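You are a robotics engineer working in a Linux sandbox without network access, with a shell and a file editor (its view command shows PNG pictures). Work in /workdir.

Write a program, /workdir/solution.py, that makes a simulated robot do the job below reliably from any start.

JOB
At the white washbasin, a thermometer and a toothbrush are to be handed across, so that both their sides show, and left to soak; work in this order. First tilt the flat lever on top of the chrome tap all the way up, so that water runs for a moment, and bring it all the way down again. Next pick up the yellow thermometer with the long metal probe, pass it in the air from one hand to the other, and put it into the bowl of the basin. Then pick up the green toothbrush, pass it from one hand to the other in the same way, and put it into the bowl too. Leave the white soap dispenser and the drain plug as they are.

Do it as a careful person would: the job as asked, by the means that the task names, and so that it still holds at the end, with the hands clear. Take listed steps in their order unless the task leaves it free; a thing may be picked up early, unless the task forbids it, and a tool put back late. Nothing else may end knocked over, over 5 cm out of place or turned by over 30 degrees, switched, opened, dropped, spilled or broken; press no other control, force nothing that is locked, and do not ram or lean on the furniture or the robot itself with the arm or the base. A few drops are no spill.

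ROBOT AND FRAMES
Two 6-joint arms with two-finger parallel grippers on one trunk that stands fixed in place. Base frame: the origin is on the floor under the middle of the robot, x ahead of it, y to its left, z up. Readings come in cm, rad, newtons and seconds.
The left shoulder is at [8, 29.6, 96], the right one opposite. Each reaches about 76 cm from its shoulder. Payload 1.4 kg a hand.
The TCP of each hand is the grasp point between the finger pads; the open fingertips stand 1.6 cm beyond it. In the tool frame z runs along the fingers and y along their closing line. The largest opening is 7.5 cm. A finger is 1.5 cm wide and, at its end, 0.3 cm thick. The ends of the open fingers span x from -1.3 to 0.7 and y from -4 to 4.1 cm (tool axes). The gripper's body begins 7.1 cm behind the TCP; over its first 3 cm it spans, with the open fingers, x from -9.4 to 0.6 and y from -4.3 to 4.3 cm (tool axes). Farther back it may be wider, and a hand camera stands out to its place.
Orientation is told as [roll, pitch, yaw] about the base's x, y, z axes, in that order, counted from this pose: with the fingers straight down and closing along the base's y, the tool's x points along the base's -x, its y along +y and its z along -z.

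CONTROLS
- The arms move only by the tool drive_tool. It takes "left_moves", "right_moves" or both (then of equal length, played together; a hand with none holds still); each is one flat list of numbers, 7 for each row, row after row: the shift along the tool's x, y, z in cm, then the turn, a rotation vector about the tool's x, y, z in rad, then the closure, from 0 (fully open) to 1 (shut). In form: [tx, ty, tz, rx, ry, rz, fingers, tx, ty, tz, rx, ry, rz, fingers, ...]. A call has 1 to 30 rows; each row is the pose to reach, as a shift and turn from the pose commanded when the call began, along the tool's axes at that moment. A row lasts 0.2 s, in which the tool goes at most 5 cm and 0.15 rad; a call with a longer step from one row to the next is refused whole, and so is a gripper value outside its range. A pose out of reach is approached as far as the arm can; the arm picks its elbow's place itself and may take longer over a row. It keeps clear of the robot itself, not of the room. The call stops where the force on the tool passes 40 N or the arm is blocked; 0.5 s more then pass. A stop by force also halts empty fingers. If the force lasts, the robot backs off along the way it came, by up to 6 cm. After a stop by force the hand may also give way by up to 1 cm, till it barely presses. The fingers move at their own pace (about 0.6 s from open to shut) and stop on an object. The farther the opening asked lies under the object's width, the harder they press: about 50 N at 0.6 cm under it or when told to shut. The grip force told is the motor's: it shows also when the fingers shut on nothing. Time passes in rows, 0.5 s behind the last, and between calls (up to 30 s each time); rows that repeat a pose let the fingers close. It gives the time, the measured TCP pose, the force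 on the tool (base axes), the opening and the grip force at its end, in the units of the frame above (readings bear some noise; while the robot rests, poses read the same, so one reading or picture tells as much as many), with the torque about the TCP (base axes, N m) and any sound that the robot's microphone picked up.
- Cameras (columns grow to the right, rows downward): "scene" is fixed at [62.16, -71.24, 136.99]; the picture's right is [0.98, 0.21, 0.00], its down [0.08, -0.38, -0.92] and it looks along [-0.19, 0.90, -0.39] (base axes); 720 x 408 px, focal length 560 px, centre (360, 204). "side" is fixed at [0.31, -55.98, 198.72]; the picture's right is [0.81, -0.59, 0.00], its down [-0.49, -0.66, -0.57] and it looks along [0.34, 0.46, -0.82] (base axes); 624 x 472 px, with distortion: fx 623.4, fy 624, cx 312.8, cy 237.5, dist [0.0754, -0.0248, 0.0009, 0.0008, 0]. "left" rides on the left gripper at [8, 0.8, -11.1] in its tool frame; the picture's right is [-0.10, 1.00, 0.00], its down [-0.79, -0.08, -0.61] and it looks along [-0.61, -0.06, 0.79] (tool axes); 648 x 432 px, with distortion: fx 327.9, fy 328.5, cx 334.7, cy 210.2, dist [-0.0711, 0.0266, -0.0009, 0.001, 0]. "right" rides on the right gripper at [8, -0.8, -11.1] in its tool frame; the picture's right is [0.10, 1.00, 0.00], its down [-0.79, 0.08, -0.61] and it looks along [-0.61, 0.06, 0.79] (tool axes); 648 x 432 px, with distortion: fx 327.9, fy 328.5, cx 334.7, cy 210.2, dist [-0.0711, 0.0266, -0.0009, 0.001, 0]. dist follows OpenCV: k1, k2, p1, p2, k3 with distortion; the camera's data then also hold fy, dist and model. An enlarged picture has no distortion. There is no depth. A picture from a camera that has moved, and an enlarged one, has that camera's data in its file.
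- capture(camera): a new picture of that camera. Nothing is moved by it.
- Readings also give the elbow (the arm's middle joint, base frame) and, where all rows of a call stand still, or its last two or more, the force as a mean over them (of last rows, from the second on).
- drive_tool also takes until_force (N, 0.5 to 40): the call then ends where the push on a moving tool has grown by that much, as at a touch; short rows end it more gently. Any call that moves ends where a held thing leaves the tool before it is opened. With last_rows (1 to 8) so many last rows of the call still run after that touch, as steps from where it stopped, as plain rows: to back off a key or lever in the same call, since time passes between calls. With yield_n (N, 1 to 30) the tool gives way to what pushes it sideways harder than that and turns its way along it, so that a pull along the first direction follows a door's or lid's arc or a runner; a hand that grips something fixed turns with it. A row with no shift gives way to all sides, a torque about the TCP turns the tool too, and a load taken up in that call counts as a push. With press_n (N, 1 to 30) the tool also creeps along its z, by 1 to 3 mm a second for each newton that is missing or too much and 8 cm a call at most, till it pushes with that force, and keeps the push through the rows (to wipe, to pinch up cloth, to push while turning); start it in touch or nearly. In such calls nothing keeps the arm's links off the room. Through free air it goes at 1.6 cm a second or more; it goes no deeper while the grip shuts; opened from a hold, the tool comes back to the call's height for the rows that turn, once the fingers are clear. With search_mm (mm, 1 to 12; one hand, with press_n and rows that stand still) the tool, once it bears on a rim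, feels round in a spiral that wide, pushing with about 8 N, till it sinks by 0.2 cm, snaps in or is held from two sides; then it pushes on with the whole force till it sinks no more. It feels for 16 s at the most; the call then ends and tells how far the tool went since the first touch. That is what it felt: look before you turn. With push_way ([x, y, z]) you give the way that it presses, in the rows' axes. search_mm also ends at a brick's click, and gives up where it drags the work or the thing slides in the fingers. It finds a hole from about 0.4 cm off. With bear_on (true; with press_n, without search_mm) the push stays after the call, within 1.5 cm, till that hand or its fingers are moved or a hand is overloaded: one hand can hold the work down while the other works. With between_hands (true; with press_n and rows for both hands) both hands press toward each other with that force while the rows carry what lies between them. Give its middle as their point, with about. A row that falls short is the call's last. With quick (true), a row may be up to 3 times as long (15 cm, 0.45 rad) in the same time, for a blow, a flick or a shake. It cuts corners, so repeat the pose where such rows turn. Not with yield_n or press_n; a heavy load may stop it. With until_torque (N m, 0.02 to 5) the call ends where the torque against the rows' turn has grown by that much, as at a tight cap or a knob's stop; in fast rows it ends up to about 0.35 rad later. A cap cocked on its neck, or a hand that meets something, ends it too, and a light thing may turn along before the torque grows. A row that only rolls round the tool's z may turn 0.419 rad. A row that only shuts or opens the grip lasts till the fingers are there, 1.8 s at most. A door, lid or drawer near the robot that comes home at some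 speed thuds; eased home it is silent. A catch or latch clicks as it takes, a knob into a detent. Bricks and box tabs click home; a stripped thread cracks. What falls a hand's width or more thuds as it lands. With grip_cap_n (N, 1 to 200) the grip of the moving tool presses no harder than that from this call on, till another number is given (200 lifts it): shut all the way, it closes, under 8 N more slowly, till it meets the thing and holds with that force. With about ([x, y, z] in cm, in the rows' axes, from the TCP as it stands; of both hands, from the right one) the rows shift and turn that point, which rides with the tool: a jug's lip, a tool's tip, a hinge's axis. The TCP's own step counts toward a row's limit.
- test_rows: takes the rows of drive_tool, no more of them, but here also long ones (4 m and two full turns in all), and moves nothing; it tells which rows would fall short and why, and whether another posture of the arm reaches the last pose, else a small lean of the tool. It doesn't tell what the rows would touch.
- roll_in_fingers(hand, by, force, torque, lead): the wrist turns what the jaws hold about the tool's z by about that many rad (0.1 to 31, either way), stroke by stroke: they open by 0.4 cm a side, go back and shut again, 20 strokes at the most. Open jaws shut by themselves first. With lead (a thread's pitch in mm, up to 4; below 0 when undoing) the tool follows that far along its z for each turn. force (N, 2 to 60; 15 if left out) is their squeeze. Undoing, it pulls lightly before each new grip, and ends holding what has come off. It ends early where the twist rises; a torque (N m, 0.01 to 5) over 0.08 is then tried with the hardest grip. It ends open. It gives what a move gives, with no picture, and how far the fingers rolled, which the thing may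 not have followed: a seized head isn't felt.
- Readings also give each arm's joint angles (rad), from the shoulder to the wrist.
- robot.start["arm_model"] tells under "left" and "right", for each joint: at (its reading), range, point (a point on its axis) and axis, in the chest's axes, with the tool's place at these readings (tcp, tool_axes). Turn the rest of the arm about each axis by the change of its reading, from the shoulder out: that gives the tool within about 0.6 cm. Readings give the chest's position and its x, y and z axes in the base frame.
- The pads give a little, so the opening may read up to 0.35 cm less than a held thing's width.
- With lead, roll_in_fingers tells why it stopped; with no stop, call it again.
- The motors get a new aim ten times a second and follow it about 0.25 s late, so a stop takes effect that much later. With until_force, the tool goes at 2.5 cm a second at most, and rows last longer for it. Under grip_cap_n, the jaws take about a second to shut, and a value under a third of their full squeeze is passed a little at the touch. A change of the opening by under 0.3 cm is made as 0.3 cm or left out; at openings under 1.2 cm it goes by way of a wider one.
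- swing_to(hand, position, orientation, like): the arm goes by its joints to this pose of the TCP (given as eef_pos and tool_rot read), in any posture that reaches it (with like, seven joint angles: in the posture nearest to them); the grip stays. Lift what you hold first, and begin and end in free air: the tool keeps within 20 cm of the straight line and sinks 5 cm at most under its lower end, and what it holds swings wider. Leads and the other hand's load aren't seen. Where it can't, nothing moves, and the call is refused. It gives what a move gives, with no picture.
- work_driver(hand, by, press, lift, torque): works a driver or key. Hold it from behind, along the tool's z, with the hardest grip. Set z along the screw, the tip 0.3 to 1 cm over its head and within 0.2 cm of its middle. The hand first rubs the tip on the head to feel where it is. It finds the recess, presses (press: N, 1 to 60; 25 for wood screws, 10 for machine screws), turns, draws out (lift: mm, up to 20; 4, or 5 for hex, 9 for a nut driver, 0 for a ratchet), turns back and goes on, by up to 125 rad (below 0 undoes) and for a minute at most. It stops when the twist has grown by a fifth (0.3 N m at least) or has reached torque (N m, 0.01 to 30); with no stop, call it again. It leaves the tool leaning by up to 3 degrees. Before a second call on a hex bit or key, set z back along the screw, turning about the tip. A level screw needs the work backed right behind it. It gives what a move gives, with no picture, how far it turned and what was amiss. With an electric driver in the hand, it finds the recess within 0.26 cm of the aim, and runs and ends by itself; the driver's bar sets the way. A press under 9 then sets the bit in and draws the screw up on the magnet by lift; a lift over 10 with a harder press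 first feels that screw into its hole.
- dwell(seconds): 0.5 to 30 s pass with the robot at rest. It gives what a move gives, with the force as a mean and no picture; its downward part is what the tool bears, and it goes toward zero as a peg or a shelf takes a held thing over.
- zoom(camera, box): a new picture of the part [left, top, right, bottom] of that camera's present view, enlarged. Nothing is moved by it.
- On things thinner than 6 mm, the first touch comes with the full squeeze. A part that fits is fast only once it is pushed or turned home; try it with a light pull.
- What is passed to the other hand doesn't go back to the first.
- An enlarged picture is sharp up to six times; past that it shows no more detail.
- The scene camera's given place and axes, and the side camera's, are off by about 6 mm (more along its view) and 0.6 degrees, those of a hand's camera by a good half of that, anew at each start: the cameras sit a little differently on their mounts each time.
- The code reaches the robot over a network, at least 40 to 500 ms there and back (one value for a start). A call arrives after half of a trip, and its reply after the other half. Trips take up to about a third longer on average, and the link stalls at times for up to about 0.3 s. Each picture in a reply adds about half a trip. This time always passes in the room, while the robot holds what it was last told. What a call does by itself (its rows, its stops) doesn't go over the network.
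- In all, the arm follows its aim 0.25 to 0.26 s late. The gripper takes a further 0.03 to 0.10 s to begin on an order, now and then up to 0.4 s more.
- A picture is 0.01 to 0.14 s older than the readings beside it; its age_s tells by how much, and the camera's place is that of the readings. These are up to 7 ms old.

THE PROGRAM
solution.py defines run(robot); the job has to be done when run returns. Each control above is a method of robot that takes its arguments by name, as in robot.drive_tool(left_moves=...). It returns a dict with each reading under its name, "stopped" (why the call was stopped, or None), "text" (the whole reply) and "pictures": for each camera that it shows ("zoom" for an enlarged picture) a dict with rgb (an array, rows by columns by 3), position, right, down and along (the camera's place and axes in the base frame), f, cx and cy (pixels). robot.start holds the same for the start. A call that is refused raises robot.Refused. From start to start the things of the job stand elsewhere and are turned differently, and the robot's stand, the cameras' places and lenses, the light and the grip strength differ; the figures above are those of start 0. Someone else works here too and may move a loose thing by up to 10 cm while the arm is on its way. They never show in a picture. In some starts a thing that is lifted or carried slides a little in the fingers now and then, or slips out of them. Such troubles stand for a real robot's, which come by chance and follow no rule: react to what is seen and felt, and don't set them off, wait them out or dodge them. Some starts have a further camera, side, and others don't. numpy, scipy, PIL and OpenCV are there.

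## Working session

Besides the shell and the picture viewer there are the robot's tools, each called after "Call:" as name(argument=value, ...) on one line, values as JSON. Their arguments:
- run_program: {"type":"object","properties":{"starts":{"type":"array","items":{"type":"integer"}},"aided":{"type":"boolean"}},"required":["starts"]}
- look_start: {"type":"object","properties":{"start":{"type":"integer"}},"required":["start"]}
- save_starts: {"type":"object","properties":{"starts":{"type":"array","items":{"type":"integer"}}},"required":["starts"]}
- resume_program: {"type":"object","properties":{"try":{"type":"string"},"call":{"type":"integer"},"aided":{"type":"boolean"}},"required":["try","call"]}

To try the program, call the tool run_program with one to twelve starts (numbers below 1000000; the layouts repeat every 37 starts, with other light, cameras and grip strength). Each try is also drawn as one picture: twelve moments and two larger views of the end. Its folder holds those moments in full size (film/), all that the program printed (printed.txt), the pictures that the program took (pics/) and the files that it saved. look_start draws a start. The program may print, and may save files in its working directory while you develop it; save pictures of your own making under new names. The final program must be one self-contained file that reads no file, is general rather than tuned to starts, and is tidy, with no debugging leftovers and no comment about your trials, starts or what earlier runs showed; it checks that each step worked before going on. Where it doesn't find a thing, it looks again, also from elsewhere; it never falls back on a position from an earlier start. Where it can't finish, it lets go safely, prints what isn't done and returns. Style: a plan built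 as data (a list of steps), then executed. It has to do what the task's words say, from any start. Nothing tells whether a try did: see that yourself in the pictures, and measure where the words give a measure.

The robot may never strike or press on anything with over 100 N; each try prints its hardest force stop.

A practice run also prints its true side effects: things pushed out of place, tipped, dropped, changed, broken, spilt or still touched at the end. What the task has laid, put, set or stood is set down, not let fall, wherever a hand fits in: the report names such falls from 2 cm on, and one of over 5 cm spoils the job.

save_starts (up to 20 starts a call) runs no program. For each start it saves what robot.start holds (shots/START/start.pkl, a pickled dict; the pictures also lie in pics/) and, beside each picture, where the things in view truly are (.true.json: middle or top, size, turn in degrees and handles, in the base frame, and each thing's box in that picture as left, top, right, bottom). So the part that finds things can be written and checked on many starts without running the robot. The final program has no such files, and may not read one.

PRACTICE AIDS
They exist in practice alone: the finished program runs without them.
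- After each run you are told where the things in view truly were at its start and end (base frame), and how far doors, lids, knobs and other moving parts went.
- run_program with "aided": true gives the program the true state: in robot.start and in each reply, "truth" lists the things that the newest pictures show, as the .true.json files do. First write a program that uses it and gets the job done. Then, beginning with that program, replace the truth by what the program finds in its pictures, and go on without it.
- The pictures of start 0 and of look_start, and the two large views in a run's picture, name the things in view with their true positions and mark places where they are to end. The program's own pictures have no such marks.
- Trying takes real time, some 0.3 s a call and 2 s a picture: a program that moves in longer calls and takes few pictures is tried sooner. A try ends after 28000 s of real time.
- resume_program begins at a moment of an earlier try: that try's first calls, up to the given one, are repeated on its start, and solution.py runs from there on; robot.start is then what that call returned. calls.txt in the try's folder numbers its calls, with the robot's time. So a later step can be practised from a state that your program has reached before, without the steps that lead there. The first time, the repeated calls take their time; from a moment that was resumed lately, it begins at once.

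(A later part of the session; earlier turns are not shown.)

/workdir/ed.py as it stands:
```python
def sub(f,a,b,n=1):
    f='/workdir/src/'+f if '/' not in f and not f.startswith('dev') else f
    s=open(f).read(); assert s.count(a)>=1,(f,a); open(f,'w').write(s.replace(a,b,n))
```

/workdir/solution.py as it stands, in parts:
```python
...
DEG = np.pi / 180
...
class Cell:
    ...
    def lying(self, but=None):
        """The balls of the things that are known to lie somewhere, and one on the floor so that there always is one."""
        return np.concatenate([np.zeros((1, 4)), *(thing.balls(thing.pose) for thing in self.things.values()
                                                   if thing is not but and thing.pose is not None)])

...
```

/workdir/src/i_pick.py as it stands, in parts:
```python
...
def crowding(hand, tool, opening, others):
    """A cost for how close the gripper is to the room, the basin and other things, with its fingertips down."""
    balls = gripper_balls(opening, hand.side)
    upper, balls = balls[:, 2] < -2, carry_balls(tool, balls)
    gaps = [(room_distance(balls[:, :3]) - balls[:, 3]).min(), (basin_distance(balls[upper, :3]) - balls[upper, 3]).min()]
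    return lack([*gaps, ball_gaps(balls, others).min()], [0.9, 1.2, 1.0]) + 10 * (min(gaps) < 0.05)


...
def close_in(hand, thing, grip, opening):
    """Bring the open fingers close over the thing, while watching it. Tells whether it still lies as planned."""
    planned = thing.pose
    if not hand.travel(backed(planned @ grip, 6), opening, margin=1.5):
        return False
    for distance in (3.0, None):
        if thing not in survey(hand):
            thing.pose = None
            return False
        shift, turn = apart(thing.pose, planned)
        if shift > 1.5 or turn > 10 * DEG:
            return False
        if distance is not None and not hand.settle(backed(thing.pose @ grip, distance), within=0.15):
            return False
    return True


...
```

```bash
cd /workdir && cat src/j_pass.py src/k_run.py devtail.py x4.py
```

```text
# ---------------------------------------------------------------- passing across

OPPOSITE = pose(axes=rot(np.pi * X))


def seat(thing):
    """A frame of the held thing, in the tool's: along the handle towards the camera, and with its z towards the hand."""
    along = thing.grip[:3, 0] * np.sign(thing.grip[0, 0])
    return pose(thing.grip[:3, 3], axes_from(np.cross(Y, along), along))


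def second_grasp(thing, lean):
    """Where the other hand takes the held thing, from the opposite side: its tool's pose in the holder's tool frame."""
    def cost(tool):
        return lack(finger_gap(np.eye(4), tool), 2.2) + 0.05 * (np.linalg.norm(tool[:3, 3] - thing.grip[:3, 3]) / thing.half[0]) ** 2

    offsets = np.linspace(-1, 1, 21) * (thing.half[0] - 1.7)
    return min((seat(thing) @ OPPOSITE @ grasp(offset, 0.3, lean) for offset in offsets), key=cost)


def reach_cost(taker, tool, least):
    return arm_cost(taker, [backed(tool, by) for by in (-2.5, 0, 8)], taker.cell.lying(), least)


def plan_pass(cell, thing):
    """The giver's tool pose over the bowl, or None. Both cameras are on the robot's side."""
    giver, taker, lying = thing.holder, cell.other(thing.holder), cell.lying()
    grasps, options = {lean: second_grasp(thing, lean) for lean in (18, 28)}, []
    held = np.r_[gripper_balls(6.0, giver.side), thing.balls(thing.grip)]
    for x, y, z, heading, pitch in itertools.product((-20, -23), (3, 7, 11), (92.5, 95), (115, 126, 137, 150), (0, 12, 24)):
        frame = pose([x, y, z], rot(heading * DEG * Z) @ rot(-pitch * DEG * Y) @ axes_from(-giver.side * Y, X))
        tool = frame @ inv(seat(thing))
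        over_plug = lack(np.hypot(*(carry_balls(tool, thing.balls(thing.grip))[:, :2] - PLUG[:2]).T).min(), PLUG_RADIUS + 3)
        cost = 0.05 * (z - 92.5) + (pitch / 60) ** 2 + 0.4 * over_plug + 0.02 * abs(y - 5) + missed_before(thing, tool)
        for lean, second in grasps.items():
            both = carry_balls(tool, np.r_[held, carry_balls(second, gripper_balls(FULL_OPENING, taker.side))])
            options.append((cost + 3 * lack(cell.room(both, lying), 3.5) + 0.1 * (lean < 20), tool, tool @ second))
    best = cheapest(options, lambda tool, second: arm_cost(giver, [tool], lying, 2.5) + reach_cost(taker, second, 3.0))
    return None if best is None else best[0]


def reach_across(giver, taker):
    """Bring the taker's open fingers round the held thing. Gives the thing's pose as the taker sees it, or None."""
    thing, views = giver.load, []
    frame = giver.tool() @ thing.grip
    options = [(((lean - 26) / 25) ** 2, second_grasp(thing, lean)) for lean in (12, 18, 23, 28, 33)]
    best = cheapest(options, lambda second: reach_cost(taker, giver.tool() @ second, 1.8))
    if best is None:
        return None
    for distance in (7.0, 3.5, 0.0):
        giver.feel_load()
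        goal = backed(frame @ inv(thing.grip) @ best[0], distance)
        if not (taker.settle(goal, within=0.25, step=1.0) if views else taker.travel(goal, FULL_OPENING - 1.5)):
            return None
        views.append(taker.look(at_basin=not views))
        fit = thing.fit(giver.tool() @ thing.grip, Thing.OFFERED, views)
        frame = frame if fit is None else fit[0]
    return frame


def pass_across(cell, name):
    thing = cell.things[name]
    if thing.holder in (None, thing.taker):
        return
    giver, taker = thing.holder, cell.other(thing.holder)
    for _ in range(4):
        offer = plan_pass(cell, thing)
        if offer is None or not giver.travel(offer, step=2.0):
            stand_by(taker)
            check_grip(giver)
            continue
        check_grip(giver)
        frame = reach_across(giver, taker)
        if frame is not None and pinch(taker, thing):
            taker.hold(giver.release(), frame)
            thing.taker = taker
            giver.set_opening(taker.width + 2.5)
            giver.slide(backed(giver.tool(), 7), step=1.0, push=NO_PUSH)
            taker.set_opening(0, push=NO_PUSH)
            return
        thing.missed.append(offer)
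        if apart(taker.tool(), giver.tool())[0] < 12:
            taker.slide(backed(taker.tool(), 6), push=NO_PUSH)
    raise Setback(f"the {name} couldn't be passed across")


# ---------------------------------------------------------------- laying in the bowl

def touching_down(hand, tool):
    """The tool's pose, raised or lowered till the held thing or the opened fingers are just over the basin."""
    thing = hand.load
    fingers = gripper_balls(round(hand.width + 1.2, 1), hand.side)
    return landed(tool, np.r_[fingers, thing.balls(thing.grip), carry_balls(thing.grip, thing.spared)])


def lowered(hand, rest, tilt):
    """The tool's pose when the held thing, so tilted, is as near to a resting pose as it can come; and its fall from there."""
    sign = np.sign(hand.load.grip[0, 0])
    tool = pose(rest[:3, 3], axes_from(rest[:3, 2], sign * rest[:3, 0]) @ rot(tilt * DEG * Y)) @ inv(seat(hand.load))
    down = touching_down(hand, tool)
    return down, down[2, 3] - tool[2, 3]


def plan_lay(cell, hand, tilt):
    """Where in the bowl the held thing is best laid, or None."""
    thing, lying, others, options = hand.load, cell.lying(), cell.obstacles(hand), []
    for x, y, heading in itertools.product(np.arange(-28, -11, 1.5), np.arange(-12, 15, 2), np.arange(0, 360, 15)):
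        way = rot(heading * DEG * Z) @ X
        rest = thing.resting(np.array([x, y, 0]) - thing.tail[0] / 2 * way, way)
        balls = thing.balls(rest)
        gaps = (room_distance(balls[:, :3]) - balls[:, 3]).min(), ball_gaps(balls, lying).min()
        height = balls[:, 2].max() - (DECK - BOWL_DEPTH)
        if min(gaps) > 0.8 and height < 4.5:
            tool, fall = lowered(hand, rest, tilt)
            hollow = rest[2, 3] - surface_height(rest[:3, 3]) - thing.half[2]
            cost = 2 * lack(gaps, 2.5) + (height / 4) ** 2 + 0.3 * fall + 0.5 * hollow + (np.hypot(*[x, y] - BOWL_MIDDLE) / 12) ** 2
            cost += 3 * crowding(hand, tool, round(hand.width + 1.5, 1), lying) + missed_before(thing, tool)
            options.append((cost, rest, tool))
    best = cheapest(options, lambda _, tool: arm_cost(hand, [tool, shifted(tool, 5 * Z)], others))
    return None if best is None else best[0]


def let_go(hand, rest):
    """Open the fingers, and take the hand away from the thing, which is to come to this pose."""
    hand.release().pose = rest
    hand.set_opening(hand.width + 1.5)
    hand.slide(shifted(backed(hand.tool(), 5), 2 * Z), step=1.0, push=NO_PUSH)


def bring_down(hand, rest, tilt):
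    """Carry the held thing over its place, see that this is free, and lower it there. Tells whether it got there."""
    if not hand.travel(shifted(lowered(hand, rest, tilt)[0], 4 * Z), step=2.0):
        return False
    survey(hand, check_grip(hand))
    if ball_gaps(hand.load.balls(rest), hand.cell.lying()).min() < 0.2:
        return False
    tool = lowered(hand, rest, tilt)[0]
    hand.settle(shifted(tool, 2 * Z), within=0.3)
    hand.slide(tool, step=0.4)
    if hand.tool()[2, 3] < tool[2, 3] + 1.0:
        return True
    hand.slide(shifted(tool, 5 * Z), push=NO_PUSH)
    return False


def lay_in_bowl(cell, name):
    thing = cell.things[name]
    hand = thing.holder
    if hand is None:
        return
    stand_by(cell.other(hand))
    for tilt in (0, 0, 12, -12, 24, 0):
        check_grip(hand)
        rest = plan_lay(cell, hand, tilt)
        if rest is not None and bring_down(hand, rest, tilt):
            let_go(hand, rest)
            if thing not in survey(hand):
                thing.pose = None
                look_for(cell, thing)
            break
        if rest is not None:
            thing.missed.append(lowered(hand, rest, tilt)[0])
    if not in_bowl(thing):
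        raise Setback(f"the {name} didn't come to lie in the bowl")


def set_down(cell, name):
    """Lower a thing that is still held straight onto the basin, and let it go."""
    hand = cell.things[name].holder
    if hand is not None:
        hand.slide(touching_down(hand, hand.tool()), step=0.5)
        let_go(hand, None)


# ---------------------------------------------------------------- the job

def look_over(cell):
    """Let the left hand find its bearings, and both hands see the things."""
    for hand, lookout in ((cell.right, 0), (cell.left, 0), (cell.left, 1)):
        if hand.travel(LOOKOUTS[hand.name][lookout], FULL_OPENING):
            survey(hand)


def stand_back(cell):
    if not all([stand_by(cell.left), stand_by(cell.right)]):
        raise Setback("the hands didn't come clear")


Step = collections.namedtuple("Step", "part action arguments", defaults=[()])
TRIES = 5  # for each part of the job; after a setback that part is begun again

PLAN = [
    Step("finding the basin", find_basin),
    Step("running the tap", fork_lever),
    Step("running the tap", swing_lever, ["up"]),
    Step("running the tap", let_run, [1.0]),
    Step("running the tap", swing_lever, ["down"]),
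    Step("running the tap", leave_lever),
    Step("looking for the things", look_over),
    *(Step(f"handing the {name} across into the bowl", action, [name])
      for name in ("thermometer", "toothbrush") for action in (pick_up, pass_across, lay_in_bowl)),
    Step("taking the hands away", stand_back),
]


def make_safe(cell):
    """Leave the tap shut, what is held laid down and the hands clear, as far as each of these can be done."""
    at_lever = apart(cell.right.tool(), fork_pose(cell.lever))[0] < 3
    actions = [(swing_lever, "down"), (leave_lever,)] * bool(at_lever)
    actions += [(action, name) for name in cell.things for action in (lay_in_bowl, set_down)]
    for action, *arguments in actions + [(stand_back,)] * cell.bearings.found:
        with contextlib.suppress(Setback, cell.robot.Refused):
            action(cell, *arguments)


def run(robot):
    cell, parts, setbacks, index = Cell(robot), [step.part for step in PLAN], collections.Counter(), 0
    while index < len(PLAN):
        step = PLAN[index]
        try:
            step.action(cell, *step.arguments)
            index += 1
        except (Setback, robot.Refused, np.linalg.LinAlgError) as trouble:
            make_safe(cell)
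            setbacks[step.part] += 1
            index = parts.index(step.part)
            if setbacks[step.part] == TRIES:
                print(f"Not done: {', '.join(dict.fromkeys(parts[index:]))} ({trouble}).")
                return


# ======== development only
import pickle, time, traceback
np.set_printoptions(precision=2, suppress=True, linewidth=200)
LOG = []; TRUTH = {}; VIEWS = []; OUT = open('dbg.txt', 'w'); NAMES = {'thermometer': 'bath thermometer', 'toothbrush': 'toothbrush'}
def dbg(*a): print(*a, file=OUT, flush=True)
def wrap(owner, name):
    def deco(f):
        old = owner[name] if isinstance(owner, dict) else getattr(owner, name)
        new = lambda *a, **k: f(old, *a, **k)
        new.__name__ = name
        if isinstance(owner, dict): owner[name] = new
        else: setattr(owner, name, new)
    return deco
G = globals()
@wrap(Cell, 'call')
def _(old, self, control, **arguments):
    reply = old(self, control, **arguments); G['CELL'] = self
    for t in reply.get('truth') or []: TRUTH[t['name']] = t
    self.now = reply.get('time', getattr(self, 'now', 0)); self.calls = getattr(self, 'calls', 0) + 1
    LOG.append((control, arguments, {k: v for k, v in reply.items() if k != 'pictures'}, self.bearings.state.copy(), None))
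    extra = [l[:200] for l in reply['text'].split('\n') if l and not l.startswith(('left_', 'right_', 'chest', 'time:', 'truth')) and 'joints allow' not in l and 'stops so far' not in l]
    if extra and control not in ('capture', 'zoom'): dbg('   !', self.calls, reply.get('stopped'), extra)
    return reply
@wrap(G, 'match_landmarks')
def _(old, view, *a):
    r = old(view, *a); view.pairs, view.merit = r[2:]; return r
@wrap(Hand, 'look')
def _(old, self, *a, **k):
    before = self.tool(); v = old(self, *a, **k); d = untwist(inv(before) @ self.tool())
    dbg('  look', self.cell.calls, self.name, ''.join(str(LANDMARKS.index(m)) for m, _, _ in getattr(v, 'pairs', [])), round(getattr(v, 'merit', 0)), 'at', self.tool()[:3, 3], 'step', d[:3], (d[3:] / DEG).round(1))
    VIEWS.append(dict(call=self.cell.calls, hand=self.name, camera=v.camera, tool=self.tool(), width=self.width, mount=self.errors()[3], truth=dict(TRUTH), basin=self.errors()[0],
                      things={n: (t.pose, t.holder and t.holder.tool() @ t.grip) for n, t in self.cell.things.items()}))
    return v
def off(thing, frame):
    t = TRUTH.get(NAMES[thing.name])
    if not t or 'basin tap collar' not in TRUTH or 'washbasin' not in TRUTH: return ''
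    B = inv(pose([*TRUTH['basin tap collar']['centre'][:2], 0], rot(TRUTH['washbasin']['yaw'] * DEG * Z)))
    mid = carry(frame, thing.tail[0] / 2 * X); a = B[:3, :3] @ rot(t['yaw'] * DEG * Z) @ X
    return f"err {mid - carry(B, t['centre'])} yaw {np.degrees(np.arctan2(np.cross(a, frame[:3, 0])[2], a @ frame[:3, 0])):.0f} tilt {t['tilt']}"
def tell(f): return f"{f[:3, 3].round(1)} x{f[:3, 0]} z{f[:3, 2]}"
@wrap(Thing, 'spot')
def _(old, self, view):
    r = old(self, view)
    if r: dbg('    spot', self.name, self.pose[:3, 3].round(1), round(np.arctan2(self.pose[1, 0], self.pose[0, 0]) / DEG), f'v{self.tail_votes:.1f}', off(self, self.pose))
    return r
@wrap(Thing, 'fit')
def _(old, self, guess, slack, views):
    r = old(self, guess, slack, views)
    if slack is Thing.IN_HAND or slack is Thing.OFFERED:
        d = None if r is None else untwist(inv(guess) @ r[0])
        dbg('    fit', 'hand' if slack is Thing.IN_HAND else 'offer', None if r is None else f'{r[1]:.2f} {d[:3]} {(d[3:] / DEG).round()} {off(self, r[0])}')
        VIEWS[-1]['fit'] = (self.name, guess, r and r[0])
    return r
@wrap(Hand, 'travel')
def _(old, self, goal, *a, **k):
    r = old(self, goal, *a, **k)
    if not r: dbg('  travel FAILED', self.name, tell(goal), self.solve(goal) is not None)
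    return r
@wrap(Hand, 'set_opening')
def _(old, self, opening, **k):
    before = self.tool(); r = old(self, opening, **k); dbg('  grip', self.cell.calls, self.name, round(opening, 1), '->', self.width, self.squeeze, 'at', self.tool()[:3, 3], 'moved', self.tool()[:3, 3] - before[:3, 3], 'F', bforce(self)); return r
@wrap(G, 'lever_angle')
def _(old, hand, way):
    r = old(hand, way); dbg('  lever', round(r / DEG, 1), bforce(hand)); return r
for _n in ('plan_pick', 'plan_pass', 'plan_lay'):
    @wrap(G, _n)
    def _(old, cell, *a, _n=_n):
        t0 = time.process_time(); r = old(cell, *a)
        dbg('  ' + _n, f'{time.process_time() - t0:.1f}s', None if r is None else tell(r) if _n != 'plan_pick' else (tell(r[0]), r[1])); return r
for _n in ('close_in', 'take_up'):
    @wrap(G, _n)
    def _(old, hand, *a, _n=_n):
        r = old(hand, *a); dbg('  ' + _n, hand.name, r); return r
def _logged(step):
    def f(cell, *a):
        dbg('STEP', step.__name__, *a, 'call', getattr(cell, 'calls', 0), 't', getattr(cell, 'now', 0))
        try: return step(cell, *a)
        except Exception as e: dbg('  RAISED', repr(e), '' if isinstance(e, Setback) else traceback.format_exc()); raise
    return f
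PLAN[:] = [s._replace(action=_logged(s.action)) for s in PLAN]; make_safe = _logged(make_safe)
def save(): pickle.dump((LOG, VIEWS), open('dev.pkl', 'wb'))
def bforce(h): return (h.force @ h.errors()[0][:3, :3]).round(1)
@wrap(G, 'run')
def _(old, robot):
    try: old(robot)
    finally: save(); dbg('END', CELL.calls, CELL.now)


# ======== development only: let a thing fall once, to practise the recovery
_chance = {}
@wrap(Hand, 'drive')
def _(old, self, path, opening=None, push=None, rest=1):
    path = list(path)
    if not _chance:
        g = np.random.default_rng(int(abs(self.cell.robot.start['left_eef_pos'][1] * 100 + self.cell.robot.start['pictures']['left']['f'] * 1000)))
        _chance.update(name=['thermometer', 'toothbrush'][g.integers(2)], giver=g.random() < 0.65, share=g.uniform(0.05, 1), done=False); dbg('DROP PLAN', _chance)
    t = self.load
    if t is not None and not _chance['done'] and t.name == _chance['name'] and (t.taker is None) == _chance['giver'] and len(path) > 11:
        _chance['done'] = True
        old(self, path[:1 + int(len(path) * _chance['share'])], opening, push, 0); dbg('DROP at', self.tool()[:3, 3], self.cell.calls)
        old(self, [self.q], self.width + 0.8, None, 2); old(self, [self.q], 0, None, 3)
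    return old(self, path, opening, push, rest)
```

```bash
cd /workdir && python3 - <<'E'
from ed import sub
sub('i_pick.py', '''while watching it. Tells whether it still lies as planned."""
    planned = thing.pose
''', '''while watching it. Tells whether all still lies as planned."""
    planned, neighbours = thing.pose, hand.cell.lying(but=thing)
''')
sub('i_pick.py', '''        if shift > 1.5 or turn > 10 * DEG:
''', '''        before, now = (crowding(hand, thing.pose @ grip, opening, each) for each in (neighbours, hand.cell.lying(but=thing)))
        if shift > 1.5 or turn > 10 * DEG or now > before + 0.3:
''')
E
sed -n '/^def close_in/,/^def draw_out/p' src/i_pick.py; ./build.sh devtail.py; wc -l solution.py
```

```text
def close_in(hand, thing, grip, opening):
    """Bring the open fingers close over the thing, while watching it. Tells whether all still lies as planned."""
    planned, neighbours = thing.pose, hand.cell.lying(but=thing)
    if not hand.travel(backed(planned @ grip, 6), opening, margin=1.5):
        return False
    for distance in (3.0, None):
        if thing not in survey(hand):
            thing.pose = None
            return False
        shift, turn = apart(thing.pose, planned)
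        before, now = (crowding(hand, thing.pose @ grip, opening, each) for each in (neighbours, hand.cell.lying(but=thing)))
        if shift > 1.5 or turn > 10 * DEG or now > before + 0.3:
            return False
        if distance is not None and not hand.settle(backed(thing.pose @ grip, distance), within=0.15):
            return False
    return True


def draw_out(hand):
1666 solution.py
```

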